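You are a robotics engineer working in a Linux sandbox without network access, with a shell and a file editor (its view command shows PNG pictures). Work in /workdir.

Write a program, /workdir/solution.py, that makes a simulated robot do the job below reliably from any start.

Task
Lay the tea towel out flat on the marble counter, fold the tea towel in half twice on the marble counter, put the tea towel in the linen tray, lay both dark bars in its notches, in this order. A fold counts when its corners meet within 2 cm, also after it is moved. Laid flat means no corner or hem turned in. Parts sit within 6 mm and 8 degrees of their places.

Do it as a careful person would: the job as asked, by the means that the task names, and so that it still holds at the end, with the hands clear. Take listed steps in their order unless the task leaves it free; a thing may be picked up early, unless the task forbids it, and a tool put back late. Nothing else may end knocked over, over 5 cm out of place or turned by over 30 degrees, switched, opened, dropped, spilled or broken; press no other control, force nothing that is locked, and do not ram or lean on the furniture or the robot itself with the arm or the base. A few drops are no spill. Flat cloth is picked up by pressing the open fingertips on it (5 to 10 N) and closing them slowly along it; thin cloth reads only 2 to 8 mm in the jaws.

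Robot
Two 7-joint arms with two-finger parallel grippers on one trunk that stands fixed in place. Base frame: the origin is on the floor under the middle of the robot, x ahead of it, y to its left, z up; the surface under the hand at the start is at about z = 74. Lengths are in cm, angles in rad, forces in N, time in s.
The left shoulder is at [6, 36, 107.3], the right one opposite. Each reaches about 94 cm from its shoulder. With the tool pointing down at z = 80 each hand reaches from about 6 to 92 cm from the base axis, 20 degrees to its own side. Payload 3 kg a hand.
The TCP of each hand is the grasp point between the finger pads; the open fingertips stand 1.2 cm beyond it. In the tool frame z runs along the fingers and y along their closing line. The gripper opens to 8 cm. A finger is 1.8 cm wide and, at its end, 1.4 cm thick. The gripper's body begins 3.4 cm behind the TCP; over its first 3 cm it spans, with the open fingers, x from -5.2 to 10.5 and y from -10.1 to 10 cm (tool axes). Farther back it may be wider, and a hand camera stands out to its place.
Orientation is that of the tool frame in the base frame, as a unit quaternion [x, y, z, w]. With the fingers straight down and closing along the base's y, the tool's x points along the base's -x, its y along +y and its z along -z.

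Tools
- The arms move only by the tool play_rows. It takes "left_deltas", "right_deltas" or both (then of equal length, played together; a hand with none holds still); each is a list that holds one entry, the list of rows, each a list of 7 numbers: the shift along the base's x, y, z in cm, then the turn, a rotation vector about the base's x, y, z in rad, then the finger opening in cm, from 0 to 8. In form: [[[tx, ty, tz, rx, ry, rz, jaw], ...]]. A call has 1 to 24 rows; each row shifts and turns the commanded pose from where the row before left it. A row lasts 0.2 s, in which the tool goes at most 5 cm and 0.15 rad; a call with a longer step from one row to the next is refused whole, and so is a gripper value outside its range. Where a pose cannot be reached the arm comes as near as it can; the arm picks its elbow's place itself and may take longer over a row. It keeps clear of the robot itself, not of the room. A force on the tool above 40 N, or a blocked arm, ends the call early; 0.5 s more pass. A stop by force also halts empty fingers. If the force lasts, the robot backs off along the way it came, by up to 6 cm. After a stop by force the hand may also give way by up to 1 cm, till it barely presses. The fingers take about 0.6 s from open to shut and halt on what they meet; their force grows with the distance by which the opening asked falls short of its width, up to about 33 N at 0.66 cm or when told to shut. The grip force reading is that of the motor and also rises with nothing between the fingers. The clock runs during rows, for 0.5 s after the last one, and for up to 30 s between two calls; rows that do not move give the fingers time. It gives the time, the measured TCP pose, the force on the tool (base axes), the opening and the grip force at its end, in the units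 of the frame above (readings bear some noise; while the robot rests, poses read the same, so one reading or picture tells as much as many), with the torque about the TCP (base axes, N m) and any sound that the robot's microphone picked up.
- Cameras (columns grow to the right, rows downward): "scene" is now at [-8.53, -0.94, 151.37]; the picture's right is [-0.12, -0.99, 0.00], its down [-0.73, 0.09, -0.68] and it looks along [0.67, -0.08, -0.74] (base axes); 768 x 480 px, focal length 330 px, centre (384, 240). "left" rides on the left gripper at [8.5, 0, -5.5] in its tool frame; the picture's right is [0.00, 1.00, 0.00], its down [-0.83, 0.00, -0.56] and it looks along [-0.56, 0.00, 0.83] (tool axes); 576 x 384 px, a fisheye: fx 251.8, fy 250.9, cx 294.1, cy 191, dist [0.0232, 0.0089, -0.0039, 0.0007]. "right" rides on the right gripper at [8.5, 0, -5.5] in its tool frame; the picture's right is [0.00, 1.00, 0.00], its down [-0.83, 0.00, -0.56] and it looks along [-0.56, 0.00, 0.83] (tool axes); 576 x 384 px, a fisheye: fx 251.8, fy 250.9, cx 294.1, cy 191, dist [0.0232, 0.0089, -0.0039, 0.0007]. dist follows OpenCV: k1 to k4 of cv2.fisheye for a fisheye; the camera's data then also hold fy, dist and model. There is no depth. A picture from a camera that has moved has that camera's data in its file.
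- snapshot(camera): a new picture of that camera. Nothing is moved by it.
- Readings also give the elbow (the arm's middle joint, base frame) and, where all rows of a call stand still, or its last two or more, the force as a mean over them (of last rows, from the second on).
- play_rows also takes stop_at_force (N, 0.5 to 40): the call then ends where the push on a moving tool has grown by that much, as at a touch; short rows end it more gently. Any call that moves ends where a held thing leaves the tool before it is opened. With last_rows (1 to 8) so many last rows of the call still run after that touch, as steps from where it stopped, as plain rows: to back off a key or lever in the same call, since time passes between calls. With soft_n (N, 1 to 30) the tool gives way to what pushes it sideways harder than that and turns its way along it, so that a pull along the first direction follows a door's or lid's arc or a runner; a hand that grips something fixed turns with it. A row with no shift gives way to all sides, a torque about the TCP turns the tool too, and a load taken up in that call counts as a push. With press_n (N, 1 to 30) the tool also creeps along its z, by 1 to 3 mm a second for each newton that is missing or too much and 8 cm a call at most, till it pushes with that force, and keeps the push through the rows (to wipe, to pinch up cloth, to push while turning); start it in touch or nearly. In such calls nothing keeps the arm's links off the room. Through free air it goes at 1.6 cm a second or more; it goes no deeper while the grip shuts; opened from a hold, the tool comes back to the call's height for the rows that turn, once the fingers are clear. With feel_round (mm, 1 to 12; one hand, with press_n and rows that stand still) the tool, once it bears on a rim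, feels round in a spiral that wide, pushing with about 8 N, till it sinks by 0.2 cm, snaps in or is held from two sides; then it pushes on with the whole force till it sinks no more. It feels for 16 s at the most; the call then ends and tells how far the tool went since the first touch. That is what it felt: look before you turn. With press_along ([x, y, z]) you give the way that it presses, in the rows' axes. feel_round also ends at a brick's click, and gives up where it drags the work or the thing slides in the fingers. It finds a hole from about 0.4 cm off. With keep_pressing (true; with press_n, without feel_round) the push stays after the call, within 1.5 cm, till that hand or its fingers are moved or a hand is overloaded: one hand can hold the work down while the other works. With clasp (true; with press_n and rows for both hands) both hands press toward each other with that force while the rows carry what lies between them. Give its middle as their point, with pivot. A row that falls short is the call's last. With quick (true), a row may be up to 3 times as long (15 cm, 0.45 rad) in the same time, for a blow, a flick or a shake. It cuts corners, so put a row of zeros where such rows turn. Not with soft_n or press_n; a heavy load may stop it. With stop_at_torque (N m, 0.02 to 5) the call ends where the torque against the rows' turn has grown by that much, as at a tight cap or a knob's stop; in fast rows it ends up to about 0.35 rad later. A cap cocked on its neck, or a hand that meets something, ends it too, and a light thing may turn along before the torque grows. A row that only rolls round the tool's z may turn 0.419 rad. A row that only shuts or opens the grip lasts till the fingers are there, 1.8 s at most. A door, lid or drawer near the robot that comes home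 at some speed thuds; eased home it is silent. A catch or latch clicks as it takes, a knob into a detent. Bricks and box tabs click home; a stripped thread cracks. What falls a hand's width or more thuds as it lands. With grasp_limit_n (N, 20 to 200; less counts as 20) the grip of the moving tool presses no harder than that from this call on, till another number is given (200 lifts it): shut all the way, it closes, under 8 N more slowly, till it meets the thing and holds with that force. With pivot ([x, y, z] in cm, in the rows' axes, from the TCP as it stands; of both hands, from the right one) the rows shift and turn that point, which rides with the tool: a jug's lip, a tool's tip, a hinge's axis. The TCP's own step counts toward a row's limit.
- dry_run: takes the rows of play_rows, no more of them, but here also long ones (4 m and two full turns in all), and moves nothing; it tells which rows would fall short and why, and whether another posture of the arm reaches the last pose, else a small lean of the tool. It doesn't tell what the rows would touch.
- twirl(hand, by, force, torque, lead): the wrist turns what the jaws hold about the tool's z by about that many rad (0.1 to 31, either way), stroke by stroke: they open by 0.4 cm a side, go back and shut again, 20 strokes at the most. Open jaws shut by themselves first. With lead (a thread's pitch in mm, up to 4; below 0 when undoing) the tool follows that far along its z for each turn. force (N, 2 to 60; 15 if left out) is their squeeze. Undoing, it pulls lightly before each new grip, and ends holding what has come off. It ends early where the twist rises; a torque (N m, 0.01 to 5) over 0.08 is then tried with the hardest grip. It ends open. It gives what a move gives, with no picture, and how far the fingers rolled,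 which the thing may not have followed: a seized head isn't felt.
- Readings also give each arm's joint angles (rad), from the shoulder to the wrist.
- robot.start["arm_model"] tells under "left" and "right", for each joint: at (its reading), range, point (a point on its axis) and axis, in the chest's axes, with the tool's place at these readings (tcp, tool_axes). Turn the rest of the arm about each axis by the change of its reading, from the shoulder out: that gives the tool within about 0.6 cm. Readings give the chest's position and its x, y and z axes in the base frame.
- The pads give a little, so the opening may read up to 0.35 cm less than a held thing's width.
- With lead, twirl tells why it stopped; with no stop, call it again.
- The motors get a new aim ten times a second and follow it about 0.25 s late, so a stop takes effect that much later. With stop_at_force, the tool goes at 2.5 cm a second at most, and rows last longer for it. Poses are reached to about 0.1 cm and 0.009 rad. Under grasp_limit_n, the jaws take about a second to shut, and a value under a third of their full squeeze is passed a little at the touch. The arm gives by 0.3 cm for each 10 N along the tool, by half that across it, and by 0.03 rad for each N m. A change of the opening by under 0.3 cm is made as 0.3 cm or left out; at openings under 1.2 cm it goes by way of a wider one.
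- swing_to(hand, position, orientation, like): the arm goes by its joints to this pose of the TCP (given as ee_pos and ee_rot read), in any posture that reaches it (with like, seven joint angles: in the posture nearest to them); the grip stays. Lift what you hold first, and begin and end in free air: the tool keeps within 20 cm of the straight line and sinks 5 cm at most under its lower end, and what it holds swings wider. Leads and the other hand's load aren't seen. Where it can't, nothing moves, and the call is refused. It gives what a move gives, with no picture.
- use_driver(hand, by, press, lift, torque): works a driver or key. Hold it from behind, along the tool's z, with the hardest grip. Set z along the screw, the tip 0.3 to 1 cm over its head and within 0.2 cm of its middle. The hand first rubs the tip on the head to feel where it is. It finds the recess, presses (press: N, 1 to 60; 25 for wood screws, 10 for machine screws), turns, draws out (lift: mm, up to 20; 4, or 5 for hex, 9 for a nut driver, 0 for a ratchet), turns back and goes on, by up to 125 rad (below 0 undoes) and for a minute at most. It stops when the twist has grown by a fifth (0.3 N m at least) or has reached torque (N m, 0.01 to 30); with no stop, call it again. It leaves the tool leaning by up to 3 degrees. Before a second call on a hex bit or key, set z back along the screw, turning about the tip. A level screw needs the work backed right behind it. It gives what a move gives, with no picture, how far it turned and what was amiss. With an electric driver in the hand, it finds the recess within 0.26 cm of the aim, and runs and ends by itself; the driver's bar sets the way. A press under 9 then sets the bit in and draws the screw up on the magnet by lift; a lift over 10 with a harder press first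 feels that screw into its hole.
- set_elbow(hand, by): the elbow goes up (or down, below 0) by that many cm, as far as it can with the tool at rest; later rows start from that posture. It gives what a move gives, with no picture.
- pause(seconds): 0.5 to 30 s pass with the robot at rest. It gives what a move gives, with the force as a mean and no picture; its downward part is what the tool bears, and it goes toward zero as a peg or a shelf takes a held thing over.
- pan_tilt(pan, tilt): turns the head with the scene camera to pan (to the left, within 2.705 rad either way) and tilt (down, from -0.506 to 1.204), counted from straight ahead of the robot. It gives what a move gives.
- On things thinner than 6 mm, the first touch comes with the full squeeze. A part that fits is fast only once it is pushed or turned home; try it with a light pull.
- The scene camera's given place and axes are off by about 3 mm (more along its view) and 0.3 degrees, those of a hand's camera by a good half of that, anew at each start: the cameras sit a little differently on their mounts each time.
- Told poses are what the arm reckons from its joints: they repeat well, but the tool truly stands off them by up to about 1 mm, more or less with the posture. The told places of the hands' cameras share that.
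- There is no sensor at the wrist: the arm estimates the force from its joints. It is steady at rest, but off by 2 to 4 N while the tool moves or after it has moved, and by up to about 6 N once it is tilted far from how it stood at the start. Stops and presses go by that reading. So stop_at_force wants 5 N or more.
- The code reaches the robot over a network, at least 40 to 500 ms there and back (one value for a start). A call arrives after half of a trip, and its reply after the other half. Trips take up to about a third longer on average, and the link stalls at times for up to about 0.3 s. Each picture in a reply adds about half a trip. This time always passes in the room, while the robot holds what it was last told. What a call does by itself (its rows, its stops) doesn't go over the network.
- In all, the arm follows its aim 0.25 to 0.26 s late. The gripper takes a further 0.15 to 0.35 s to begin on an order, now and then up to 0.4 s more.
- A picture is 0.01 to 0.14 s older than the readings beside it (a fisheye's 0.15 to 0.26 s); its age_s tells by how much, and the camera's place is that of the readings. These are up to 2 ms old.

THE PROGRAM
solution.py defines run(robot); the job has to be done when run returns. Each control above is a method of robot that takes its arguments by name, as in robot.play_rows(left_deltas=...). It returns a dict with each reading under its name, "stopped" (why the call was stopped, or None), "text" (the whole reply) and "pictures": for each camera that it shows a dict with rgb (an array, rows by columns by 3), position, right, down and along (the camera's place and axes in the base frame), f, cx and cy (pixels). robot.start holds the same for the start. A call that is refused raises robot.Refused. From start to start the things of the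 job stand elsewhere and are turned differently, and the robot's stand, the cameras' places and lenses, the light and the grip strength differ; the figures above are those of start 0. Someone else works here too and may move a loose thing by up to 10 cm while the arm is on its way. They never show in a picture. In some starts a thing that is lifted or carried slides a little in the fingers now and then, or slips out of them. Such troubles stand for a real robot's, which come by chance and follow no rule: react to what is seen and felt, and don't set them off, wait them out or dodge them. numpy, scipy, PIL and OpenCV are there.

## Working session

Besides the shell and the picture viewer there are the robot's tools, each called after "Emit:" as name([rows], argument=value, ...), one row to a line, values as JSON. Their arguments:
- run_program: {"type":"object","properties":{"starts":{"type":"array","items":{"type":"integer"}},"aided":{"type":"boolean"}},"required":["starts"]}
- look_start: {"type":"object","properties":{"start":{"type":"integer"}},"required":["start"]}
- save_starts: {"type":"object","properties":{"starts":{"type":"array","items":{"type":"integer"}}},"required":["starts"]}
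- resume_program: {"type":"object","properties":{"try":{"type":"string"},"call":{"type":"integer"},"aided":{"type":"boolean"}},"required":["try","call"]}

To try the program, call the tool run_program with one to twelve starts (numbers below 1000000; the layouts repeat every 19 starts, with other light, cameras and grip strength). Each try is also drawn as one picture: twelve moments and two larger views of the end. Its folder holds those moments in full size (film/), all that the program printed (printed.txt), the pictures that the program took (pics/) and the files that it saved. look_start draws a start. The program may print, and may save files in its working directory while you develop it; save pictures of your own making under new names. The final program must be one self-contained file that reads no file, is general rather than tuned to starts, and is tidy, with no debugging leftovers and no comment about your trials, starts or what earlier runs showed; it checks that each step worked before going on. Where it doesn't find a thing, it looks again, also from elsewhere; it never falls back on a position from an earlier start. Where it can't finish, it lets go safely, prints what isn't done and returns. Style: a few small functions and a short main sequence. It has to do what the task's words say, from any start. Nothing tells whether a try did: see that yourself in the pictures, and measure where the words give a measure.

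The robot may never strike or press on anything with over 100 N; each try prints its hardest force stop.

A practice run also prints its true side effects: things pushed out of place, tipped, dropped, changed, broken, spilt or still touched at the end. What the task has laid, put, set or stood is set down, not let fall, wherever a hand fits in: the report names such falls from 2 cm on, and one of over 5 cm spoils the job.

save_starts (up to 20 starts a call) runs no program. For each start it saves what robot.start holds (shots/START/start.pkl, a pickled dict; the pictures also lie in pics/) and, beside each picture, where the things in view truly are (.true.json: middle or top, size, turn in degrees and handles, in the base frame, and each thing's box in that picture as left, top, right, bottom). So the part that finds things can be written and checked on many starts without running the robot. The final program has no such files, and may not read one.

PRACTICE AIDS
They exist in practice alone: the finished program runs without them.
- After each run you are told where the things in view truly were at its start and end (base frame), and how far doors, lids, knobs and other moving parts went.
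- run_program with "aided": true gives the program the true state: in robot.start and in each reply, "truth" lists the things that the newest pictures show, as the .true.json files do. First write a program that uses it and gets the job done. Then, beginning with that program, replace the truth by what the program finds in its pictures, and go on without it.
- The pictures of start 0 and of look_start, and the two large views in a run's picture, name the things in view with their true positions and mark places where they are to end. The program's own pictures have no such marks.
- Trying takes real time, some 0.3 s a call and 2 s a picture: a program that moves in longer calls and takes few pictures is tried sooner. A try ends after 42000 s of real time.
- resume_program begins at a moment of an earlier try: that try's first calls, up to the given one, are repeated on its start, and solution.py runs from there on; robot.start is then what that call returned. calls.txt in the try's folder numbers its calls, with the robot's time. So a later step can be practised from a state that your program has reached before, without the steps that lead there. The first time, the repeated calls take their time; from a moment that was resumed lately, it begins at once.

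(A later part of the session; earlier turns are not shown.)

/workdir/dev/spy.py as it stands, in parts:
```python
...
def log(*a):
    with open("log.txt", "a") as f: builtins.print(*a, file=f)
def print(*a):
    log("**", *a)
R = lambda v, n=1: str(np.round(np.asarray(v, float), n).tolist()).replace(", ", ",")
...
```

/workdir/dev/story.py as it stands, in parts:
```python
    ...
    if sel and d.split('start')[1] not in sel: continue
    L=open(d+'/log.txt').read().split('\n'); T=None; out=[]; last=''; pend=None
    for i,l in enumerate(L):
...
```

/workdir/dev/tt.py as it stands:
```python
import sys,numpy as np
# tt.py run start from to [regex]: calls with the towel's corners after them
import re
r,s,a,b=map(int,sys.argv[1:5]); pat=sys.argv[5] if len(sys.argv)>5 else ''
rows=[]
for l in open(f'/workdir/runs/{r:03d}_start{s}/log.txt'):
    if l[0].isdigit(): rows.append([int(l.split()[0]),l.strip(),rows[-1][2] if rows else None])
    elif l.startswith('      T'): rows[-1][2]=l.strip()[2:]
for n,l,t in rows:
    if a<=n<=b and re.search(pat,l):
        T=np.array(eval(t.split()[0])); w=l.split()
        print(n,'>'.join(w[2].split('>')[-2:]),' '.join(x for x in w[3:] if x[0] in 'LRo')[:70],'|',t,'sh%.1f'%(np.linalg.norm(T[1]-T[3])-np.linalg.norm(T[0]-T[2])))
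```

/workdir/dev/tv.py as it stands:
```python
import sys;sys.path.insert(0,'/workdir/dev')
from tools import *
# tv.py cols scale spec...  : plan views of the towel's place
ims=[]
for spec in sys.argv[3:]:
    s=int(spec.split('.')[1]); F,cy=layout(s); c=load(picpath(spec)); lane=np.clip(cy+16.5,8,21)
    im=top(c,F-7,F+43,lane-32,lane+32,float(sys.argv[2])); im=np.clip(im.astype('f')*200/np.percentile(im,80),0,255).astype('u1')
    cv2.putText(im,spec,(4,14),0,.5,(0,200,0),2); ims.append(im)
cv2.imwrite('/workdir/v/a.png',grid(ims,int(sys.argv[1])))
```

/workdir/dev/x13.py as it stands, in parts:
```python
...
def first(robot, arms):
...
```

```bash
cd /workdir; python dev/tt.py 46 31 68 200 "fold_again|slide_to|take_corners|lay_in|check_st" | cut -c1-210 | tail -32
```

```text
75 rise>move L[53.7,36.9,88.0] o7.01 | [[45.4,39.9,74.6],[45.8,39.9,75.7],[46.5,39.7,76.3],[46.2,39.3,74.1]] 0.26 77.1 sh-0.3
76 view>move L[52.3,30.5,99.0] o1.46 | [[45.4,39.9,74.6],[45.8,39.9,75.7],[46.5,39.7,76.3],[46.2,39.3,74.1]] 0.26 77.1 sh-0.3
77 see_cloth>look  | [[45.4,39.9,74.6],[45.8,39.9,75.7],[46.5,39.7,76.3],[46.2,39.3,74.1]] 0.26 77.1 sh-0.3
78 touch_down>move L[46.6,37.8,80.5] o0.0 | [[45.4,39.9,74.6],[45.8,39.9,75.7],[46.5,39.7,76.3],[46.2,39.3,74.1]] 0.26 77.1 sh-0.3
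79 touch_down>feel L[46.8,37.6,76.2] o0.0 | [[45.4,39.8,74.6],[45.4,40.0,74.9],[46.5,40.2,74.7],[46.2,39.3,74.1]] 0.26 77.0 sh0.2
80 pat>press L[46.8,37.6,75.7] o0.0 | [[45.4,39.8,74.2],[45.4,40.0,74.3],[46.5,40.2,74.3],[46.3,39.2,74.0]] 0.26 77.0 sh0.1
81 rise>move L[46.7,37.6,87.8] o0.0 | [[45.4,39.9,74.6],[45.5,40.0,75.2],[46.4,40.1,75.4],[46.2,39.3,74.1]] 0.26 77.0 sh0.2
82 view>move L[52.3,30.4,99.0] o1.49 | [[45.4,39.9,74.6],[45.5,40.0,75.2],[46.4,40.1,75.4],[46.2,39.3,74.1]] 0.26 77.0 sh0.2
83 see_cloth>look  | [[45.4,39.9,74.6],[45.5,40.0,75.2],[46.4,40.1,75.4],[46.2,39.3,74.1]] 0.26 77.0 sh0.2
84 stroke>move L[52.6,30.2,88.0] o7.99 | [[45.4,39.9,74.6],[45.5,40.0,75.2],[46.4,40.1,75.4],[46.2,39.3,74.1]] 0.26 77.0 sh0.2
85 touch_down>move L[52.8,30.3,80.5] o7.99 | [[45.4,39.9,74.6],[45.5,40.0,75.2],[46.4,40.1,75.4],[46.2,39.3,74.1]] 0.26 77.0 sh0.2
86 touch_down>feel L[52.6,30.1,76.2] o7.99 | [[45.4,39.9,74.6],[45.5,40.0,75.2],[46.4,40.1,75.4],[46.2,39.3,74.1]] 0.26 77.0 sh0.2
87 stroke>press L[50.4,18.7,75.6] o7.99 | [[39.6,24.0,74.6],[39.6,24.1,75.2],[40.4,24.6,75.5],[40.6,23.8,74.1]] 0.26 77.0 sh0.2
88 stroke>press L[48.3,8.8,75.6] o7.99 | [[36.6,9.3,72.8],[36.2,9.4,74.5],[36.7,10.0,75.2],[37.7,9.5,72.8]] 0.26 77.0 sh-0.2
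89 rise>move L[48.2,8.8,87.6] o7.99 | [[36.6,9.3,72.8],[36.2,9.4,74.4],[36.7,10.0,75.1],[37.7,9.4,72.7]] 0.26 77.0 sh-0.1
90 view>move L[50.2,8.4,99.0] o1.56 | [[36.6,9.3,72.8],[36.2,9.4,74.4],[36.7,10.0,75.1],[37.7,9.4,72.7]] 0.26 77.0 sh-0.1
91 see_cloth>look  | [[36.6,9.3,72.8],[36.2,9.4,74.4],[36.7,10.0,75.1],[37.7,9.4,72.7]] 0.26 77.0 sh-0.1
94 take_corners>move L[50.2,43.5,104.0] o1.56 R[36.5,8.2,82.0] o7.97 | [[36.6,9.3,72.8],[36.2,9.4,74.4],[36.7,10.0,75.1],[37.7,9.4,72.7]] 0.26 77.0 sh-0.1
95 take_corners>move R[39.8,8.2,73.7] o7.97 | [[36.6,9.3,72.7],[36.3,9.4,74.2],[36.7,10.0,75.1],[37.7,9.4,72.7]] 0.26 77.0 sh-0.5
96 take_corners R[39.0,8.2,75.3] o1.37 | [[36.7,9.2,76.2],[36.9,9.3,76.9],[37.3,10.1,76.9],[37.6,9.4,75.4]] 0.26 77.0 sh0.4
97 take_corners>grip R[39.0,8.2,75.3] o0.43 | [[36.7,9.3,76.3],[36.6,9.2,76.6],[37.4,9.9,77.1],[37.7,9.5,75.7]] 0.25 77.1 sh0.2
98 take_corners>move R[54.2,8.1,104.0] o0.43 | [[54.1,9.1,106.6],[54.3,8.9,106.5],[55.4,9.5,105.9],[54.0,9.3,105.4]] 0.08 106.6 sh-0.3
99 lay_in_tray>move R[80.2,-27.7,105.4] o0.43 | [[79.6,-27.0,108.1],[79.8,-26.9,108.0],[80.6,-26.0,107.4],[79.4,-26.8,106.8]] 0.08 108.1 sh-0.3
100 lay_in_tray>rest  | [[79.6,-27.0,108.0],[79.9,-27.0,108.0],[80.7,-26.0,107.4],[79.5,-26.8,106.8]] 0.09 108.0 sh-0.3
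101 lay_in_tray>move R[61.8,-42.1,82.1] o0.43 | [[60.7,-41.9,84.6],[60.9,-41.8,84.6],[61.7,-40.8,84.4],[60.7,-41.5,83.4]] 0.23 84.6 sh-0.2
102 lay_in_tray>feel R[59.6,-44.0,79.4] o0.43 | [[58.4,-43.9,81.8],[58.6,-43.8,81.8],[59.2,-42.8,81.8],[58.5,-43.4,80.6]] 0.24 81.8 sh-0.1
103 release>grip R[59.7,-44.0,79.4] o4.03 | [[57.5,-44.2,80.1],[58.4,-44.3,80.4],[60.6,-41.8,81.7],[57.4,-44.0,79.2]] 0.25 81.7 sh-2.6
104 rise>move R[59.6,-43.9,87.9] o4.03 | [[55.2,-46.4,75.7],[56.5,-45.7,77.7],[60.4,-46.5,76.5],[55.5,-46.3,74.9]] 0.26 78.1 sh-2.2
105 see_tray>move R[51.3,-34.5,106.0] o7.99 | [[55.2,-46.4,75.7],[56.5,-45.7,77.7],[60.4,-46.5,76.4],[55.5,-46.3,74.9]] 0.26 78.1 sh-2.2
106 see_tray>look  | [[55.2,-46.4,75.7],[56.5,-45.7,77.7],[60.4,-46.5,76.4],[55.5,-46.3,74.9]] 0.26 78.1 sh-2.2
107 view>move R[66.1,-37.2,100.0] o1.56 | [[55.2,-46.4,75.7],[56.5,-45.7,77.7],[60.4,-46.5,76.4],[55.5,-46.3,74.9]] 0.26 78.1 sh-2.2
108 see_cloth>look  | [[55.2,-46.4,75.7],[56.5,-45.7,77.7],[60.4,-46.5,76.4],[55.5,-46.3,74.9]] 0.26 78.1 sh-2.2
```

```bash
cd /workdir; grep -n -B3 -A2 "STOP the held" runs/046_start22/log.txt | cut -c1-190; grep -c "STOP the held" runs/04[3-6]_*/log.txt | tr '\n' ' ' | sed 's/runs\///g; s/\/log.txt//g'
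```

```text
043_start100:0 043_start101:0 043_start102:0 043_start103:0 043_start105:0 043_start106:0 044_start100:0 044_start101:0 044_start102:0 044_start104:0 044_start105:0 044_start106:0 045_start11:0 045_start13:0 045_start16:0 045_start2:0 045_start29:0 045_start43:0 046_start19:0 046_start20:0 046_start22:0 046_start25:0 046_start27:0 046_start28:0 046_start31:0 046_start33:0 
```

```bash
cd /workdir; grep -n -B2 -A1 "STOP" runs/046_start22/log.txt | cut -c1-200 | head -40; grep -c "STOP.*left the" runs/04[3-6]_*/log.txt | tr '\n' ' ' | sed 's/runs\///g; s/\/log.txt//g'
```

```text
28-19 [37] spread>spread_by_corner><genexpr>>pinch>grip L[49.9,22.7,75.3] F[1,0,11] o0.67
29-      T [[49.7,23.2,75.2],[62.6,21.6,74.1],[68.8,38.5,74.1],[63.5,25.6,79.6]] 0.22 80.9
30:20 [38] spread>spread_by_corner>trail>move L[51.8,22.8,91.6] F[1,0,-1] o0.0 R[50.5,-36.0,104.0] F[0,-1,2] o8.0 STOP stopped in row 5 (left hand): the held thing left the tool; the comman
31-      T [[48.4,19.0,75.1],[62.6,21.6,74.1],[68.8,38.5,74.1],[63.5,25.7,79.6]] 0.23 80.8
--
97-57 [139] spread>spread_by_corner>pinch_mate>pinch>grip R[51.1,4.0,75.4] F[0,1,11] o0.53
98-      T [[70.5,37.8,83.4],[50.2,3.0,74.1],[75.2,-15.9,74.1],[47.3,18.5,74.1]] 0.54 83.9
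99:58 [141] spread>spread_by_corner>lay_flat>rise>move L[70.6,36.5,84.0] F[0,0,-1] o0.25 R[51.0,3.8,83.0] F[1,0,0] o0.0 STOP stopped in row 3 (right hand): the held thing left the tool; the comma
100-      T [[70.6,37.7,83.4],[48.3,3.2,74.1],[75.2,-15.9,74.1],[47.3,18.5,74.1]] 0.55 83.8
--
148-86 [216] spread>spread_by_corner>lay_diagonal>move L[37.6,26.0,106.0] F[2,0,0] o0.3 R[37.5,-2.0,106.0] F[-1,0,0] o0.35
149-      T [[32.3,21.1,92.7],[37.6,-2.7,105.3],[30.7,-3.6,91.9],[32.7,17.6,93.7]] 0.2 107.7
150:87 [220] spread>spread_by_corner>lay_diagonal>feel L[37.6,34.7,106.0] F[2,-4,0] o0.28 R[37.6,-10.7,106.0] F[0,4,0] o0.35 STOP stopped in row 21 (right hand): the force on the tool changed by as mu
151-      T [[34.8,25.0,102.0],[37.6,-11.4,105.2],[41.4,-3.2,79.1],[36.0,38.4,90.2]] 0.16 109.2
--
177-104 [269] spread>spread_by_corner><genexpr>>pinch>grip L[60.8,37.3,75.3] F[1,0,11] o0.76
178-      T [[68.2,29.8,74.5],[70.9,-9.5,74.4],[50.1,-3.2,75.2],[60.9,38.5,74.1]] 0.61 77.0
179:105 [270] spread>spread_by_corner>trail>move L[57.9,37.2,85.1] F[1,0,0] o0.0 R[50.5,-36.0,104.0] F[1,-1,1] o1.54 STOP stopped in row 3 (left hand): the held thing left the tool; the comman
180-      T [[68.2,29.8,74.5],[70.9,-9.5,74.4],[50.1,-3.2,75.2],[59.6,39.5,74.1]] 0.61 77.0
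--
274-162 [418] spread>spread_by_corner>lay_diagonal>move L[37.6,26.6,106.0] F[1,0,-2] o0.23 R[37.6,-2.6,105.9] F[-2,0,1] o0.37
275-      T [[37.6,28.2,105.8],[30.5,-6.0,99.4],[29.5,-1.7,96.5],[41.1,21.5,74.9]] 0.18 106.7
276:163 [423] spread>spread_by_corner>lay_diagonal>feel L[37.5,36.5,106.0] F[0,-5,-1] o0.23 R[37.4,-12.4,106.1] F[2,5,1] o0.37 STOP stopped in row 22 (right hand): the force on the tool changed by as 
277-      T [[37.5,38.0,105.8],[36.8,-4.1,98.3],[34.2,-4.5,97.9],[44.4,17.8,80.7]] 0.17 107.4
--
302-180 [468] spread>spread_by_corner><genexpr>>pinch>grip L[55.6,18.9,75.5] F[0,1,12] o0.41
303-      T [[69.8,39.9,75.8],[72.1,0.5,74.1],[63.9,3.1,74.2],[56.8,20.9,74.2]] 0.34 78.5
304:181 [470] spread>spread_by_corner>trail>move L[54.6,19.0,85.9] F[2,0,-1] o0.0 R[50.5,-36.0,104.0] F[0,-1,1] o1.47 STOP stopped in row 3 (left hand): the held thing left the tool; the comman
305-      T [[69.8,39.9,75.8],[72.1,0.5,74.1],[63.9,3.1,74.2],[56.7,21.0,74.5]] 0.35 78.5
--
328-195 [497] lay_bars>fetch_bar>move_bar>seat_bar>move R[74.5,-47.0,81.3] F[0,-1,0] o1.54
329-      B [74.4,-47.1,80.5,-90.0,1.0] [49.4,-45.6,74.8,-79.0,0.0]
330:196 [499] lay_bars>fetch_bar>move_bar>seat_bar>feel R[74.6,-47.0,78.8] F[-1,-1,2] o1.54 STOP stopped in row 7 (right hand): the force on the tool changed by as muc
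331-      B [74.6,-47.1,78.0,-90.0,0.0] [49.4,-45.6,74.8,-79.0,0.0]
--
347-207 [521] lay_bars>fetch_bar>move_bar>seat_bar>move R[62.6,-47.0,81.4] F[-1,0,0] o1.54
348-      B [74.6,-47.1,78.0,-90.0,0.0] [62.6,-47.2,80.7,-90.0,0.0]
349:208 [523] lay_bars>fetch_bar>move_bar>seat_bar>feel R[62.6,-47.0,78.7] F[0,-2,2] o1.54 STOP stopped in row 7 (right hand): the force on the tool changed by as muc
350-      B [74.6,-47.1,78.0,-90.0,0.0] [62.5,-47.2,78.0,-90.0,0.0]
043_start100:2 043_start101:1 043_start102:1 043_start103:1 043_start105:0 043_start106:0 044_start100:1 044_start101:2 044_start102:1 044_start104:0 044_start105:0 044_start106:0 045_start11:1 045_start13:1 045_start16:1 045_start2:0 045_start29:2 045_start43:1 046_start19:0 046_start20:0 046_start22:4 046_start25:1 046_start27:0 046_start28:1 046_start31:0 046_start33:0 
```

```bash
cd /workdir; python dev/story.py 46 60 28 | cut -c1-260; grep -n "STOP" runs/046_start28/log.txt | cut -c1-200 | head -12; ls keep/046_start28/pics | grep png | tr '\n' ' '
```

```text
s28 [0] DRAW !17: the force on the tool !23: the force on the tool 24:Lc0(2,0.27) ~ 34tail:Rc2(4,0.24) △ 48:Rc1(2,0.27) LAY U1.84@59(0.92) SMOOTH U1.62@72(0.94) SMOOTH U1.46@85(0.95) SMOOTH U1.49@98(0.94) SMOOTH U1.43@111(0.95) DRAW !116: the force on the tool
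24:17 [28] spread>spread_by_corner><genexpr>>draw_in>stroke>press L[41.4,31.5,75.5] F[3,-1,0] o0.0 STOP stopped in row 8 (left hand): the force on the tool passed its limit a
33:23 [42] spread>spread_by_corner><genexpr>>pinch>press L[38.9,31.5,75.4] F[2,0,2] o1.43 STOP stopped in row 10 (left hand): the force on the tool passed its limit 
187:116 [283] spread>spread_by_corner><genexpr>>draw_in>stroke>press L[39.0,36.6,75.4] F[2,0,1] o0.0 STOP stopped in row 6 (left hand): the force on the tool passed its limit a
200:126 [305] spread>spread_by_corner>pinch_flap>pinch_tip>pinch>press L[38.4,39.6,75.4] F[3,0,3] o4.86 STOP stopped in row 5 (left hand): the force on the tool passed its limit a
232:142 [349] spread>spread_by_corner>lay_diagonal>rise>move R[45.8,11.4,81.5] F[-1,0,1] o0.0 STOP stopped in row 3 (right hand): the held thing left the tool; the comma
283:172 [431] spread>spread_by_corner>pinch_tail>pinch_tip>pinch>touch_down>feel R[52.1,36.0,77.0] F[-2,0,2] o5.4 STOP stopped in row 9 (right hand): the force on the tool changed by as muc
294:178 [448] spread>spread_by_corner>lay_diagonal>feel L[36.1,38.8,106.1] F[1,-4,0] o0.19 R[35.9,3.7,106.0] F[0,4,0] o0.3 STOP stopped in row 10 (left hand): the force on the tool changed by as muc
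320:192 [479] lay_bars>fetch_bar>move_bar>take_bar>feel R[39.1,-29.9,76.9] F[0,0,0] o3.13 STOP stopped in row 8 (right hand): the force on the tool changed by as muc
340:204 [504] lay_bars>fetch_bar>move_bar>seat_bar>feel R[69.5,-37.3,78.6] F[0,1,0] o1.54 STOP stopped in row 7 (right hand): the force on the tool changed by as muc
359:216 [529] lay_bars>fetch_bar>move_bar>seat_bar>feel R[57.4,-37.3,78.7] F[0,0,-1] o1.54 STOP stopped in row 7 (right hand): the force on the tool changed by as muc
000_left.png 000_right.png 000_scene.png 001_scene.png 004_left.png 005_right.png 009_left.png 010_right.png 014_left.png 025_left.png 038_right.png 057_right.png 060_right.png 080_left.png 096_left.png 112_left.png 127_left.png 142_left.png 152_left.png 155_left.png 167_right.png 185_left.png 188_left.png 192_left.png 195_left.png 206_right.png 208_right.png 229_right.png 231_right.png 238_right.png 240_right.png 251_right.png 253_right.png 264_right.png 266_right.png 268_right.png 
```

```bash
cd /workdir; sed -n 10,36p runs/046_start28/log.txt | cut -c1-230; sed -n 180,203p runs/046_start28/log.txt | cut -c1-230; grep -n "fit_sheet" runs/046_start28/log.txt | cut -c1-220; grep -E "^(17|23|116|126) " runs/046_start28/calls.txt | cut -c1-400
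```

```text
7 [9] survey>look_with_both>rest
8 [0] survey>look_with_both>look left
9 [0] survey>look_with_both>look right
   survey [35.2,51.2,65.9,17.2]
10 [13] spread>overview>move R[45.2,-26.8,104.0] F[-1,0,0] o7.99
11 [15] spread>overview>view>move L[47.2,19.1,107.0] F[1,0,0] o1.51
12 [0] spread>overview>view>see_cloth>look left
   in_order [[48.6,42.4],[32.5,28.6],[61.0,28.1],[67.2,44.6]] sides [21.1,28.5,17.6,18.8]
   corners [([35.1, 32.3], -47, 29, 0.063), ([40.2, 26.9], 133, 31, 0.083), ([66.4, 42.1], -108, 166, 0.109)]
13 [19] spread>spread_by_corner>move R[45.3,-26.8,104.0] F[-1,1,0] o7.99
14 [21] spread>spread_by_corner><genexpr>>draw_in>stroke>move L[40.0,31.6,88.0] F[3,-2,-1] o0.0
15 [23] spread>spread_by_corner><genexpr>>draw_in>stroke>touch_down>move L[40.0,31.5,80.6] F[2,-1,0] o0.0
16 [25] spread>spread_by_corner><genexpr>>draw_in>stroke>touch_down>feel L[40.1,31.5,76.2] F[1,-1,0] o0.0
      T [[35.6,32.1,74.1],[49.0,28.6,74.1],[62.5,42.7,74.1],[57.3,38.6,77.5]] 0.21 80.4
17 [28] spread>spread_by_corner><genexpr>>draw_in>stroke>press L[41.4,31.5,75.5] F[3,-1,0] o0.0 STOP stopped in row 8 (left hand): the force on the tool passed its limit a
      T [[36.3,31.1,74.1],[49.0,28.6,74.1],[62.5,42.7,74.1],[57.3,38.6,77.4]] 0.21 80.4
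18 [29] spread>spread_by_corner><genexpr>>draw_in>stroke>rise>move L[41.3,31.5,87.9] F[1,0,-1] o0.0
      T [[36.1,30.9,74.1],[49.0,28.6,74.1],[62.5,42.7,74.1],[57.3,38.6,77.4]] 0.21 80.4
19 [32] spread>spread_by_corner><genexpr>>move L[38.5,31.0,87.0] F[1,0,1] o5.99
20 [0] spread>spread_by_corner><genexpr>>look left
   corners [([36.0, 31.0], -42, 40, 0.058), ([41.6, 25.7], 133, 30, 0.107), ([67.0, 42.4], -94, 172, 0.124)]
21 [36] spread>spread_by_corner><genexpr>>pinch>touch_down>move L[37.6,30.2,80.5] F[1,0,1] o4.81
22 [39] spread>spread_by_corner><genexpr>>pinch>touch_down>feel L[37.6,30.2,76.2] F[1,-1,1] o4.81
23 [42] spread>spread_by_corner><genexpr>>pinch>press L[38.9,31.5,75.4] F[2,0,2] o1.43 STOP stopped in row 10 (left hand): the force on the tool passed its limit 
      T [[37.3,32.1,74.3],[49.0,28.6,74.1],[62.5,42.7,74.1],[57.4,38.7,77.3]] 0.21 80.4
24 [44] spread>spread_by_corner><genexpr>>pinch>grip L[38.9,31.5,75.4] F[2,0,3] o0.27
      T [[37.7,32.5,74.2],[49.0,28.6,74.1],[62.5,42.7,74.1],[57.4,38.7,77.3]] 0.21 80.4
   in_order [[35.7,39.8],[35.7,-5.1],[69.5,-6.1],[67.6,38.2]] sides [44.9,33.9,44.3,32.0]
   fit_sheet U 1.43 std 0.082 flaw 0.37 tips [-1.5,-0.7,-0.3,0.0] sides [47.5,35.1,43.9,37.1] quad [[32.6,41.2],[33.6,-6.3],[68.6,-6.1],[69.5,37.8]]
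   corners [([35.3, 40.4], -92, -7, 0.045), ([70.2, 37.6], -95, 168, 0.052), ([70.0, -6.0], 91, -179, 0.071)]
112 [274] spread>spread_by_corner>move R[45.2,-26.7,104.0] F[-1,-1,0] o7.99
113 [277] spread>spread_by_corner><genexpr>>draw_in>stroke>move L[38.6,36.6,87.9] F[2,0,0] o0.0
114 [278] spread>spread_by_corner><genexpr>>draw_in>stroke>touch_down>move L[38.6,36.6,80.6] F[2,-1,2] o0.0
115 [281] spread>spread_by_corner><genexpr>>draw_in>stroke>touch_down>feel L[38.6,36.6,76.2] F[2,0,1] o0.0
116 [283] spread>spread_by_corner><genexpr>>draw_in>stroke>press L[39.0,36.6,75.4] F[2,0,1] o0.0 STOP stopped in row 6 (left hand): the force on the tool passed its limit a
      T [[35.4,40.2,74.1],[35.2,-5.0,74.2],[70.2,-6.0,74.1],[70.3,37.6,74.6]] 0.95 75.9
117 [284] spread>spread_by_corner><genexpr>>draw_in>stroke>rise>move L[39.0,36.7,88.0] F[2,0,-1] o0.0
      T [[35.5,40.2,74.1],[35.2,-5.0,74.2],[70.2,-6.0,74.1],[70.3,37.6,74.6]] 0.95 75.9
118 [288] spread>spread_by_corner><genexpr>>move L[39.1,38.7,87.0] F[2,-1,1] o6.05
119 [0] spread>spread_by_corner><genexpr>>look left
   corners [([35.7, 40.2], -92, -2, 0.049), ([52.3, 17.8], 114, 8, 0.131), ([30.4, 32.4], 12, -82, 0.134), ([35.0, 11.2], 90, 3, 0.138)]
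120 [292] spread>spread_by_corner>overview>move R[45.2,-26.8,103.9] F[-1,0,1] o7.99
121 [296] spread>spread_by_corner>overview>view>move L[47.3,19.2,107.0] F[3,0,0] o1.54
122 [0] spread>spread_by_corner>overview>view>see_cloth>look left
123 [299] spread>spread_by_corner>pinch_flap>pinch_tip>move L[38.2,40.2,99.1] F[2,0,-1] o1.54
124 [300] spread>spread_by_corner>pinch_flap>pinch_tip>pinch>touch_down>move L[38.4,39.5,80.5] F[3,1,0] o5.35
125 [303] spread>spread_by_corner>pinch_flap>pinch_tip>pinch>touch_down>feel L[38.4,39.7,76.2] F[2,0,0] o5.35
126 [305] spread>spread_by_corner>pinch_flap>pinch_tip>pinch>press L[38.4,39.6,75.4] F[3,0,3] o4.86 STOP stopped in row 5 (left hand): the force on the tool passed its limit a
      T [[35.3,40.4,74.1],[35.2,-5.0,74.2],[70.2,-6.0,74.1],[70.3,37.6,74.6]] 0.95 76.0
127 [307] spread>spread_by_corner>pinch_flap>pinch_tip>pinch>grip L[38.5,39.6,75.4] F[3,0,4] o0.24
      T [[36.3,40.5,74.2],[34.1,-1.4,71.7],[67.4,-4.8,74.1],[69.5,39.6,74.6]] 0.94 75.6
100:   fit_sheet U 1.84 std 0.090 flaw 0.48 tips [-1.5,-1.1,-0.4,0.9] sides [46.9,35.8,43.5,36.2] quad [[31.0,39.6],[33.0,-7.2],[68.8,-6.2],[67.1,37.3]]
120:   fit_sheet U 1.62 std 0.078 flaw 0.42 tips [-1.6,-1.3,-0.5,-0.1] sides [47.3,36.4,43.9,37.1] quad [[31.9,40.9],[32.7,-6.4],[69.0,-5.8],[68.9,38.1]]
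141:   fit_sheet U 1.46 std 0.081 flaw 0.38 tips [-1.6,-1.2,-0.4,0.2] sides [47.4,35.9,44.2,36.8] quad [[32.2,41.0],[32.9,-6.4],[68.8,-5.9],[68.9,38.3]]
160:   fit_sheet U 1.49 std 0.086 flaw 0.39 tips [-1.3,-0.7,-0.3,0.5] sides [47.2,35.1,44.1,36.4] quad [[32.4,40.9],[33.7,-6.3],[68.8,-5.9],[68.6,38.3]]
181:   fit_sheet U 1.43 std 0.082 flaw 0.37 tips [-1.5,-0.7,-0.3,0.0] sides [47.5,35.1,43.9,37.1] quad [[32.6,41.2],[33.6,-6.3],[68.6,-6.1],[69.5,37.8]]
17 27.6 s play_rows
23 42.2 s play_rows
116 282.8 s play_rows
126 304.9 s play_rows
```

```bash
cd /workdir; python dev/tv.py 3 8 46.28.11 46.28.59 46.28.72 46.28.85 46.28.98 46.28.111
```

```text
Traceback (most recent call last):
  File "/workdir/dev/tv.py", line 6, in <module>
    s=int(spec.split('.')[1]); F,cy=layout(s); c=load(picpath(spec)); lane=np.clip(cy+16.5,8,21)
                                                      ~~~~~~~^^^^^^
  File "/workdir/dev/tools.py", line 38, in picpath
    return ps[len(ps)-len(looks)+looks.index(c)]
                                 ~~~~~~~~~~~^^^
ValueError: 11 is not in list
```

View /workdir/v/a.png

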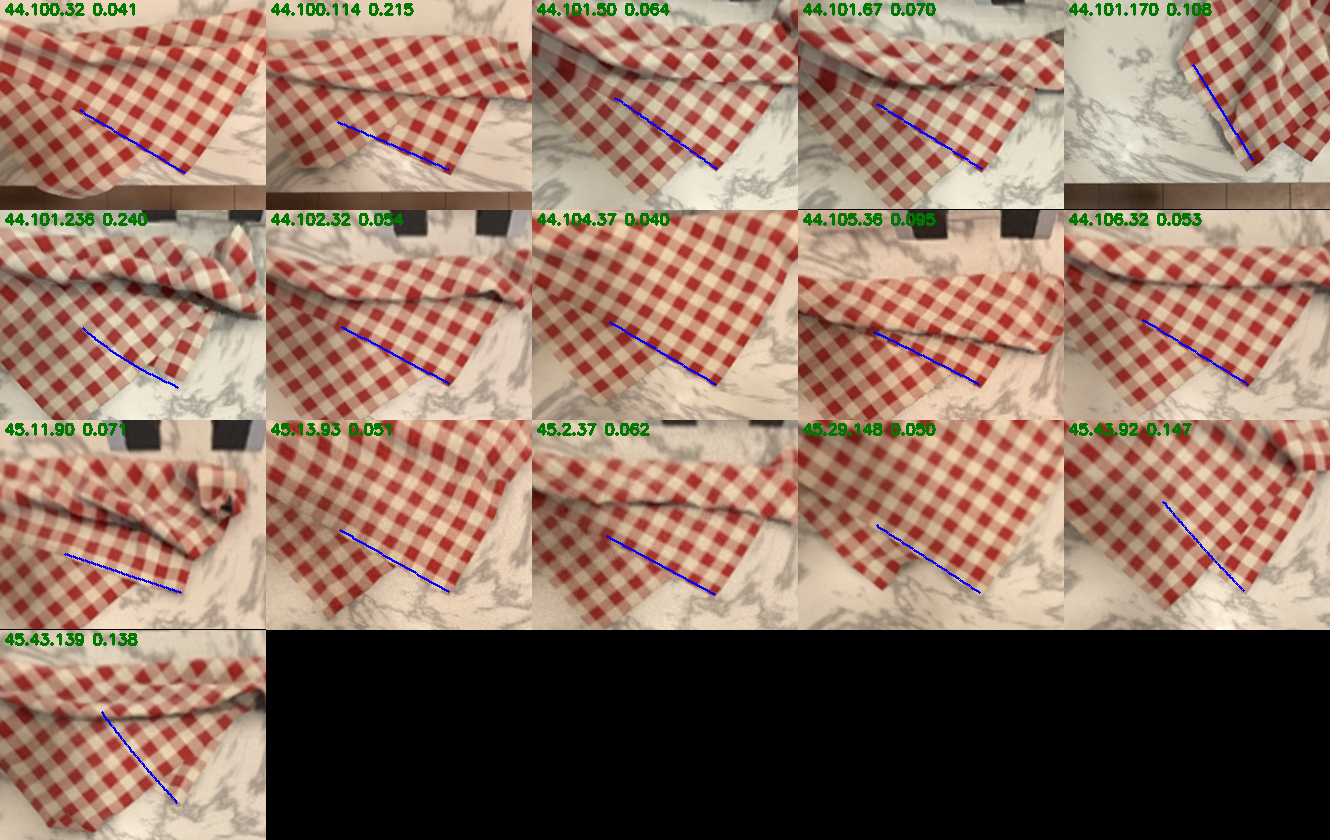

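```bash
cd /workdir; grep "overview>view>see_cloth" runs/046_start28/log.txt | cut -d' ' -f1 | tr '\n' ' '; grep -B1 "in_order" runs/046_start28/log.txt | head -0; python dev/tv.py 3 8 46.28.12 46.28.59 46.28.72 46.28.111 46.28.122; sed -n '/^59 /,/^60 /p;/^72 /,/^73 /p' runs/046_start28/log.txt | cut -c1-200; sed -n '/^56 /,/^58 /p' runs/046_start28/log.txt | cut -c1-200; cat runs/046_start28/printed.txt | head
```

```text
12 59 72 85 98 111 122 148 157 59 [0] spread>overview>view>see_cloth>look left
   in_order [[35.7,39.2],[35.7,-5.7],[69.4,-6.4],[66.8,37.6]] sides [44.9,33.7,44.1,31.1]
   fit_sheet U 1.84 std 0.090 flaw 0.48 tips [-1.5,-1.1,-0.4,0.9] sides [46.9,35.8,43.5,36.2] quad [[31.0,39.6],[33.0,-7.2],[68.8,-6.2],[67.1,37.3]]
60 [146] spread>smooth>slide_sheet>stroke>move L[41.6,30.7,88.0] F[1,-1,0] o7.99 R[42.1,2.5,88.1] F[-1,-1,0] o7.99
72 [0] spread>overview>view>see_cloth>look left
   in_order [[35.7,39.5],[35.7,-5.0],[69.3,-6.0],[67.7,38.3]] sides [44.5,33.7,44.3,32.0]
   fit_sheet U 1.62 std 0.078 flaw 0.42 tips [-1.6,-1.3,-0.5,-0.1] sides [47.3,36.4,43.9,37.1] quad [[31.9,40.9],[32.7,-6.4],[69.0,-5.8],[68.9,38.1]]
   corners [([34.9, 40.2], -90, -7, 0.048), ([69.8, 37.9], -95, 170, 0.05), ([70.0, -5.8], 91, -178, 0.067), ([35.5, -5.5], 4, 93, 0.117)]
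73 [179] spread>smooth>slide_sheet>stroke>move L[42.1,31.2,88.1] F[1,0,1] o7.99 R[42.3,3.2,88.0] F[-2,0,0] o7.99
56 [134] spread>spread_by_corner>lay_flat>release>rise>move L[39.4,37.8,88.0] F[1,-1,-1] o5.0 R[39.4,-3.3,88.0] F[0,1,0] o5.0
57 [138] spread>overview>move R[45.1,-26.6,104.1] F[0,0,0] o5.0
58 [142] spread>overview>view>move L[47.4,19.2,107.0] F[0,0,0] o1.49
```

View /workdir/v/a.png

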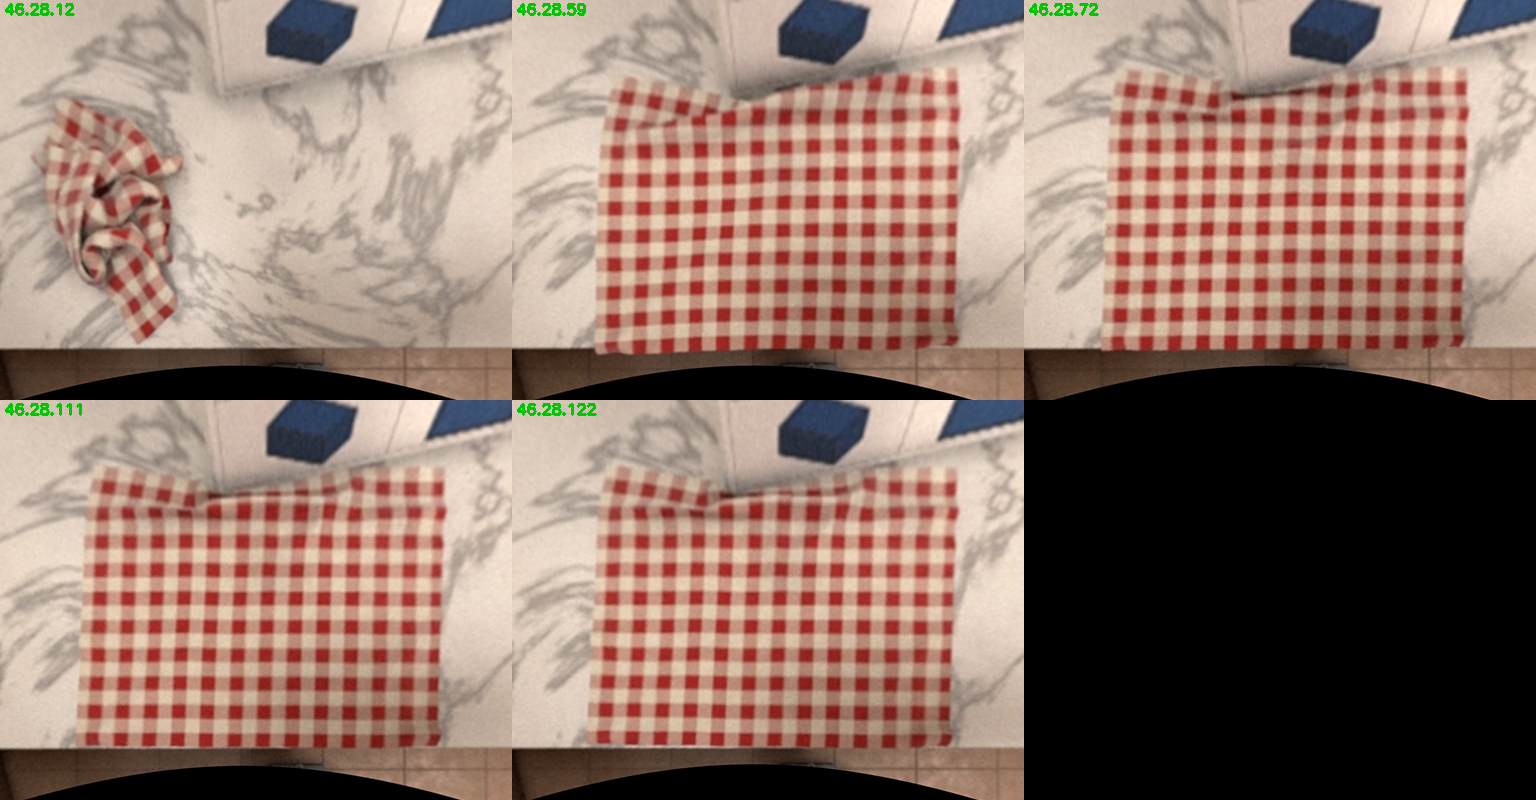

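```bash
cd /workdir; grep -H "passed its limit\|blocked" runs/0[34]*/log.txt | sed -E 's/runs\///; s/\/log.txt//; s/ \[[0-9]+\] / /; s/STOP stopped in//; s/: the force.*//' | awk '{n=split($2,a,">"); $2=a[n-1]">"a[n]; print}' | cut -c1-170 | tail -50
```

```text
042_start0:102 put_down>move L[58.3,36.4,101.0] F[0,2,0] o0.18 row 2 (left hand): the arm was blocked (hand on the other a
042_start10:318 seat_bar>feel R[67.7,-36.9,78.8] F[0,0,0] o1.51 row 7 (right hand)
042_start14:152 put_down>move L[58.6,47.5,101.2] F[-1,1,-2] o0.22 row 4 (right hand)
042_start15:145 put_down>move L[63.7,46.6,101.1] F[-1,-1,-1] o0.26 row 4 (right hand)
042_start9:14 pinch>grip L[37.9,32.5,75.4] F[-1,0,6] o0.66 row 1 (left hand)
042_start9:81 pinch>press L[35.9,37.9,75.4] F[0,-2,1] o1.83 row 12 (left hand)
043_start106:76 >move L[47.0,-2.9,87.5] F[1,0,1] o5.96 row 18 (right hand)
043_start106:** >Spreading the towel again: stopped in row 18 (right hand)
043_start106:84 >move L[47.2,-2.8,87.4] F[2,0,2] o5.96 row 18 (left hand)
043_start106:** >Spreading the towel again: stopped in row 18 (left hand)
043_start106:92 >move L[46.9,-2.9,87.4] F[1,0,2] o5.98 row 18 (right hand)
043_start106:** >Spreading the towel again: stopped in row 18 (right hand)
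043_start106:100 >move L[47.0,-2.8,87.4] F[0,2,3] o5.96 row 18 (right hand)
043_start106:** >Spreading the towel again: stopped in row 18 (right hand)
043_start106:108 >move L[46.9,-2.9,87.4] F[0,3,3] o6.01 row 18 (left hand)
043_start106:** >Spreading the towel again: stopped in row 18 (left hand)
044_start104:19 pinch>press L[39.4,31.3,75.5] F[0,2,-1] o1.06 row 10 (left hand)
046_start28:17 stroke>press L[41.4,31.5,75.5] F[3,-1,0] o0.0 row 8 (left hand)
046_start28:23 pinch>press L[38.9,31.5,75.4] F[2,0,2] o1.43 row 10 (left hand)
046_start28:116 stroke>press L[39.0,36.6,75.4] F[2,0,1] o0.0 row 6 (left hand)
046_start28:126 pinch>press L[38.4,39.6,75.4] F[3,0,3] o4.86 row 5 (left hand)
046_start31:123 touch_down>feel R[48.1,-32.7,76.8] F[0,-1,2] o0.1 row 9 (right hand)
046_start31:146 touch_down>feel R[50.6,-37.4,76.8] F[0,0,2] o0.0 row 9 (right hand)
046_start31:154 touch_down>feel R[50.6,-22.8,76.8] F[0,-1,0] o0.0 row 9 (right hand)
```

```bash
cd /workdir; ls runs/046_start28 runs/046_start28/film; python - <<'E'
import cv2,glob,numpy as np
f=sorted(glob.glob('runs/046_start28/film/*'))
a=[cv2.imread(x) for x in f[:3]]+[cv2.imread('keep/046_start28/pics/000_scene.png')]
a=[cv2.resize(x,(768,480)) for x in a]
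cv2.imwrite('v/b.png',np.vstack([np.hstack(a[:2]),np.hstack(a[2:])]))
E
```

```text
runs/046_start28:
calls.txt
film
film.png
log.txt
pics
printed.txt
solution.py

runs/046_start28/film:
00_0s.png
01_19s.png
02_44s.png
03_79s.png
04_104s.png
05_132s.png
06_168s.png
07_213s.png
08_271s.png
09_361s.png
10_453s.png
11_541s.png
```

View /workdir/v/b.png

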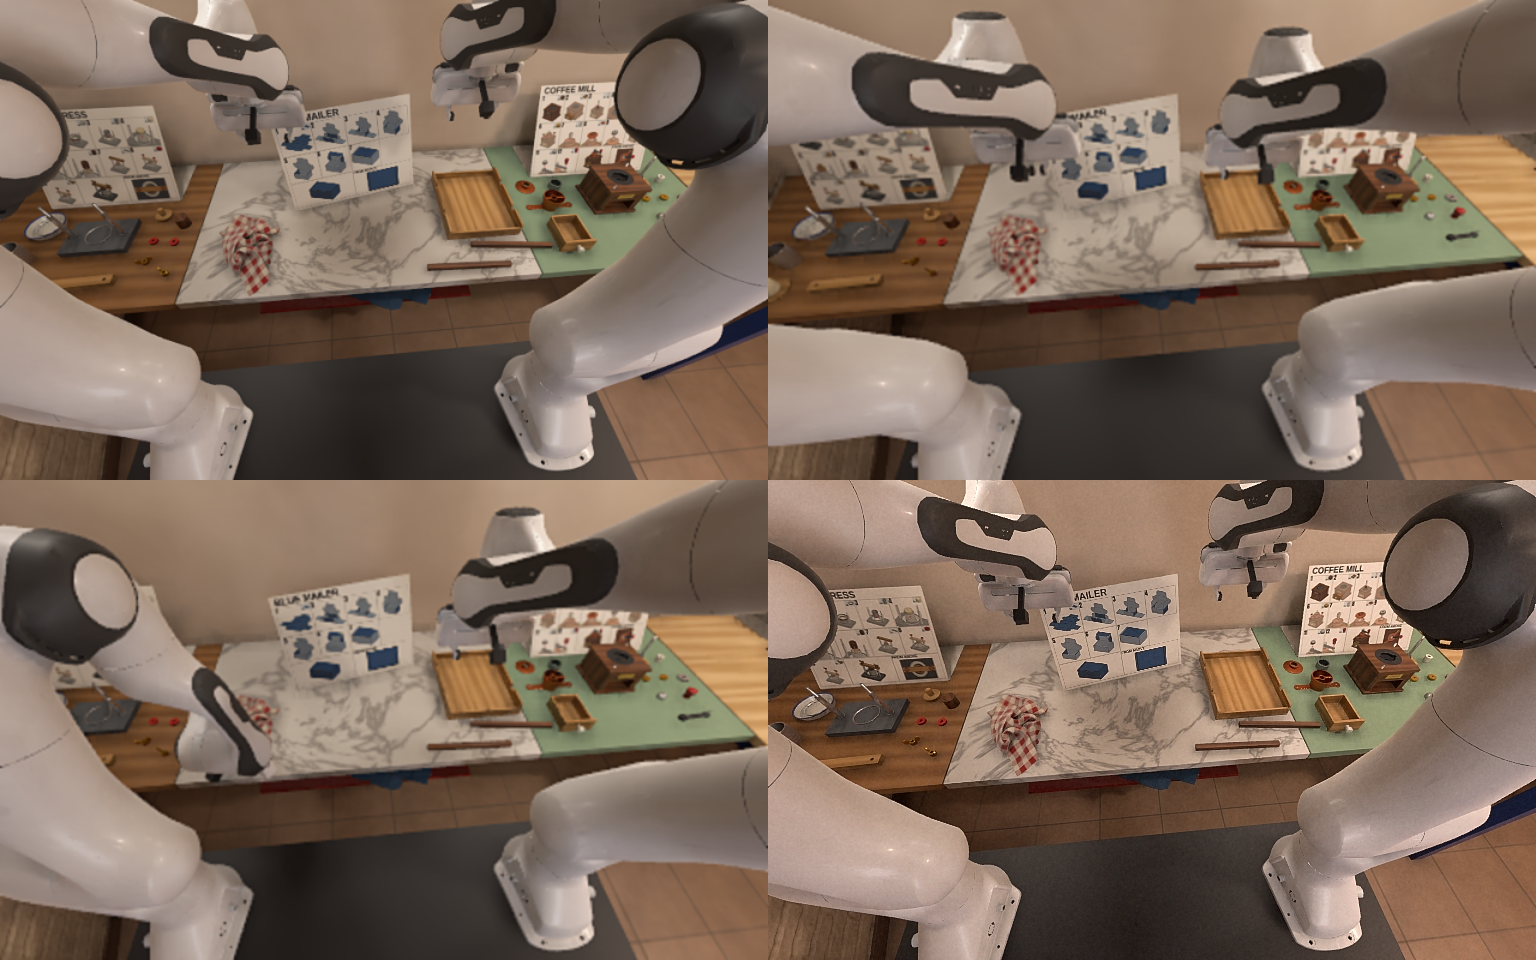

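```bash
cd /workdir; python - <<'E'
import glob,re,numpy as np
for d in sorted(glob.glob('runs/04[3-6]_start*')):
    L=None; out=[]; first=None; left=None
    for l in open(d+'/log.txt'):
        if l.startswith('   survey'): left=eval(l.split()[1])[1]
        if not l[0].isdigit(): continue
        m=re.search(r' L(\[[^]]*\])',l)
        if m: L=eval(m.group(1))
        if 'trail>move' in l: first=L
        if 'pinch_tail>pinch_tip>pinch>grip' in l:
            Rr=eval(re.search(r' R(\[[^]]*\])',l).group(1)); out.append('%.0f'%(first[1]-Rr[1])+('' if L==first else '(+%.0f over%.0f)'%(L[1]-first[1],L[1]-left)))
    print(d[5:],*out)
E
```

```text
043_start100
043_start101
043_start102
043_start103
043_start105
043_start106
044_start100
044_start101
044_start102
044_start104
044_start105
044_start106
045_start11 25 31
045_start13 16(+4 over-2) 33
045_start16 26 15(+5 over-1)
045_start2 31
045_start29 16(+4 over-2) 14(+6 over0) 14(+6 over0) 32
045_start43 21 32 33 25
046_start19 34
046_start20 34
046_start22 31 18(+3 over-3) 34 19(+2 over-4)
046_start25 34
046_start27 33
046_start28 33 34 34 7(+14 over8)
046_start31 31
046_start33 32 34
```

```bash
cd /workdir; sed -n '/^109 /,$p' runs/046_start31/log.txt | grep -v "^      T" | cut -c1-190 | sed 's/lay_bars>//' | head -70
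```

```text
109 [278] move L[50.3,43.5,104.0] F[1,-1,-1] o1.56
110 [280] see_tray>move R[51.1,-34.5,106.0] F[0,0,1] o7.99
111 [0] see_tray>look right
   find_boxes (28.0, 22.8) 74.0 [68.04,-37.23,0.11]
   find_boxes (24.4, 1.6) 77.3 [43.98,-38.46,86.82] [49.94,-35.93,84.63]
   find_boxes (24.4, 1.6) 74.0 [44.18,-37.59,86.74] [50.54,-37.38,84.95]
112 [283] fetch_bar>move_bar>take_bar>move R[48.2,-37.8,88.0] F[0,2,-1] o3.14
113 [0] fetch_bar>move_bar>take_bar>look right
   fit_box [44.29,-37.52,86.7]
114 [288] fetch_bar>move_bar>take_bar>move R[44.4,-37.5,79.6] F[0,2,2] o3.14
      B [48.3,-32.9,74.8,-93.0,0.0] [51.1,-37.2,74.8,-95.0,0.0]
115 [290] fetch_bar>move_bar>take_bar>feel R[44.3,-37.5,75.5] F[0,0,2] o3.14
      B [48.7,-32.5,74.8,-93.0,0.0] [51.1,-37.2,74.8,-95.0,0.0]
116 [292] fetch_bar>move_bar>take_bar>grip R[44.3,-37.5,75.5] F[0,0,2] o0.0
** Laying a bar again: the grip missed the bar
117 [294] fetch_bar>move_bar>release>grip R[44.3,-37.5,75.5] F[0,0,2] o3.1
118 [296] fetch_bar>move_bar>release>rise>move R[44.2,-37.4,88.0] F[0,0,0] o3.1
119 [299] see_tray>move R[51.3,-34.5,106.0] F[1,0,0] o7.99
120 [0] see_tray>look right
   find_boxes (28.0, 22.8) 74.0 [68.06,-37.25,0.02]
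   find_boxes (24.4, 1.6) 77.3 [47.68,-31.68,87.07] [49.84,-38.3,85.64]
   find_boxes (24.4, 1.6) 74.0 [48.14,-32.67,87.36] [50.59,-37.42,85.07]
121 [304] fetch_bar>stroke>move R[48.2,-32.6,88.0] F[0,1,1] o0.0
122 [305] fetch_bar>stroke>touch_down>move R[48.2,-32.7,80.6] F[0,-1,2] o0.0
123 [308] fetch_bar>stroke>touch_down>feel R[48.1,-32.7,76.8] F[0,-1,2] o0.1 STOP stopped in row 9 (right hand): the force on the tool passed its limit 
      B [48.6,-32.5,74.8,-93.0,0.0] [51.1,-37.2,74.8,-95.0,0.0]
124 [314] fetch_bar>stroke>press R[48.1,-21.2,76.8] F[-1,-2,5] o0.0
      B [48.7,-21.0,74.8,-93.0,0.0] [51.1,-37.2,74.8,-95.0,0.0]
125 [316] fetch_bar>stroke>press R[48.1,-17.6,76.8] F[-1,-2,5] o0.0
      B [48.7,-17.4,74.8,-93.0,0.0] [51.1,-37.2,74.8,-95.0,0.0]
126 [317] fetch_bar>stroke>rise>move R[48.1,-17.6,87.9] F[1,-1,0] o0.0
127 [320] see_tray>move R[51.4,-34.5,106.1] F[0,-2,0] o7.99
128 [0] see_tray>look right
   find_boxes (28.0, 22.8) 74.0 [68.07,-37.2,0.18]
   find_boxes (24.4, 1.6) 77.3 [47.55,-20.3,87.5] [49.82,-38.28,85.57]
   find_boxes (24.4, 1.6) 74.0 [48.09,-17.6,87.62] [50.57,-37.41,85.02]
129 [324] fetch_bar>move_bar>take_bar>move R[51.9,-17.6,88.0] F[0,0,1] o3.07
130 [0] fetch_bar>move_bar>take_bar>look right
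   fit_box [48.19,-17.55,87.4]
131 [328] fetch_bar>move_bar>take_bar>move R[48.3,-17.6,79.4] F[-3,0,2] o3.07
132 [331] fetch_bar>move_bar>take_bar>feel R[48.2,-17.5,75.6] F[0,-1,2] o3.07
133 [333] fetch_bar>move_bar>take_bar>grip R[48.2,-17.5,75.5] F[0,-1,3] o1.54
      B [48.2,-17.4,74.8,-93.0,0.0] [51.1,-37.2,74.8,-95.0,0.0]
134 [334] fetch_bar>move_bar>take_bar>move R[48.2,-17.6,83.0] F[0,-1,0] o1.54
      B [48.3,-17.5,82.2,-93.0,0.0] [51.1,-37.2,74.8,-95.0,0.0]
135 [338] fetch_bar>move_bar>seat_bar>move R[74.1,-37.2,81.3] F[0,-1,1] o1.54
      B [74.1,-37.1,80.6,-90.0,1.0] [51.1,-37.2,74.8,-95.0,0.0]
136 [340] fetch_bar>move_bar>seat_bar>feel R[74.1,-37.1,80.1] F[0,0,0] o1.54 STOP stopped in row 5 (right hand): the force on the tool changed by as muc
      B [74.1,-37.0,79.4,-89.0,1.0] [51.1,-37.2,74.8,-95.0,0.0]
137 [343] fetch_bar>move_bar>seat_bar>press R[74.1,-37.1,80.0] F[0,0,6] o1.54
      B [74.1,-37.0,79.2,-89.0,1.0] [51.1,-37.2,74.8,-95.0,0.0]
138 [344] fetch_bar>move_bar>seat_bar>move R[74.3,-37.2,81.1] F[-1,-1,0] o1.54
      B [74.3,-37.1,80.3,-89.0,1.0] [51.1,-37.2,74.8,-95.0,0.0]
139 [347] fetch_bar>move_bar>seat_bar>feel R[74.5,-37.2,78.7] F[0,0,2] o1.54 STOP stopped in row 7 (right hand): the force on the tool changed by as muc
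      B [74.5,-37.1,78.0,-90.0,0.0] [51.1,-37.2,74.8,-95.0,0.0]
140 [348] fetch_bar>move_bar>release>grip R[74.5,-37.2,78.7] F[-1,0,2] o3.12
141 [350] fetch_bar>move_bar>release>rise>move R[74.4,-37.2,88.0] F[0,-2,2] o3.12
142 [353] see_tray>move R[51.2,-34.5,105.9] F[0,1,0] o7.94
143 [0] see_tray>look right
   find_boxes (28.0, 22.8) 74.0 [68.03,-37.2,0.19]
   find_boxes (24.4, 1.6) 77.3 [49.8,-38.31,85.49] [73.49,-37.1,90.46]
   find_boxes (24.4, 1.6) 74.0 [50.59,-37.41,84.95] [76.58,-38.35,91.24]
144 [358] fetch_bar>stroke>move R[50.5,-37.3,88.0] F[0,1,1] o0.0
145 [359] fetch_bar>stroke>touch_down>move R[50.6,-37.5,80.5] F[0,-1,1] o0.0
146 [362] fetch_bar>stroke>touch_down>feel R[50.6,-37.4,76.8] F[0,0,2] o0.0 STOP stopped in row 9 (right hand): the force on the tool passed its limit 
      B [74.5,-37.1,78.0,-90.0,0.0] [51.0,-37.2,74.8,-95.0,0.0]
147 [368] fetch_bar>stroke>press R[50.7,-25.7,76.8] F[1,-1,6] o0.0
      B [74.5,-37.1,78.0,-90.0,0.0] [51.2,-25.8,74.8,-95.0,0.0]
148 [370] fetch_bar>stroke>press R[50.6,-22.4,76.8] F[-1,-4,4] o0.0
      B [74.5,-37.1,78.0,-90.0,0.0] [51.1,-22.5,74.8,-95.0,0.0]
```

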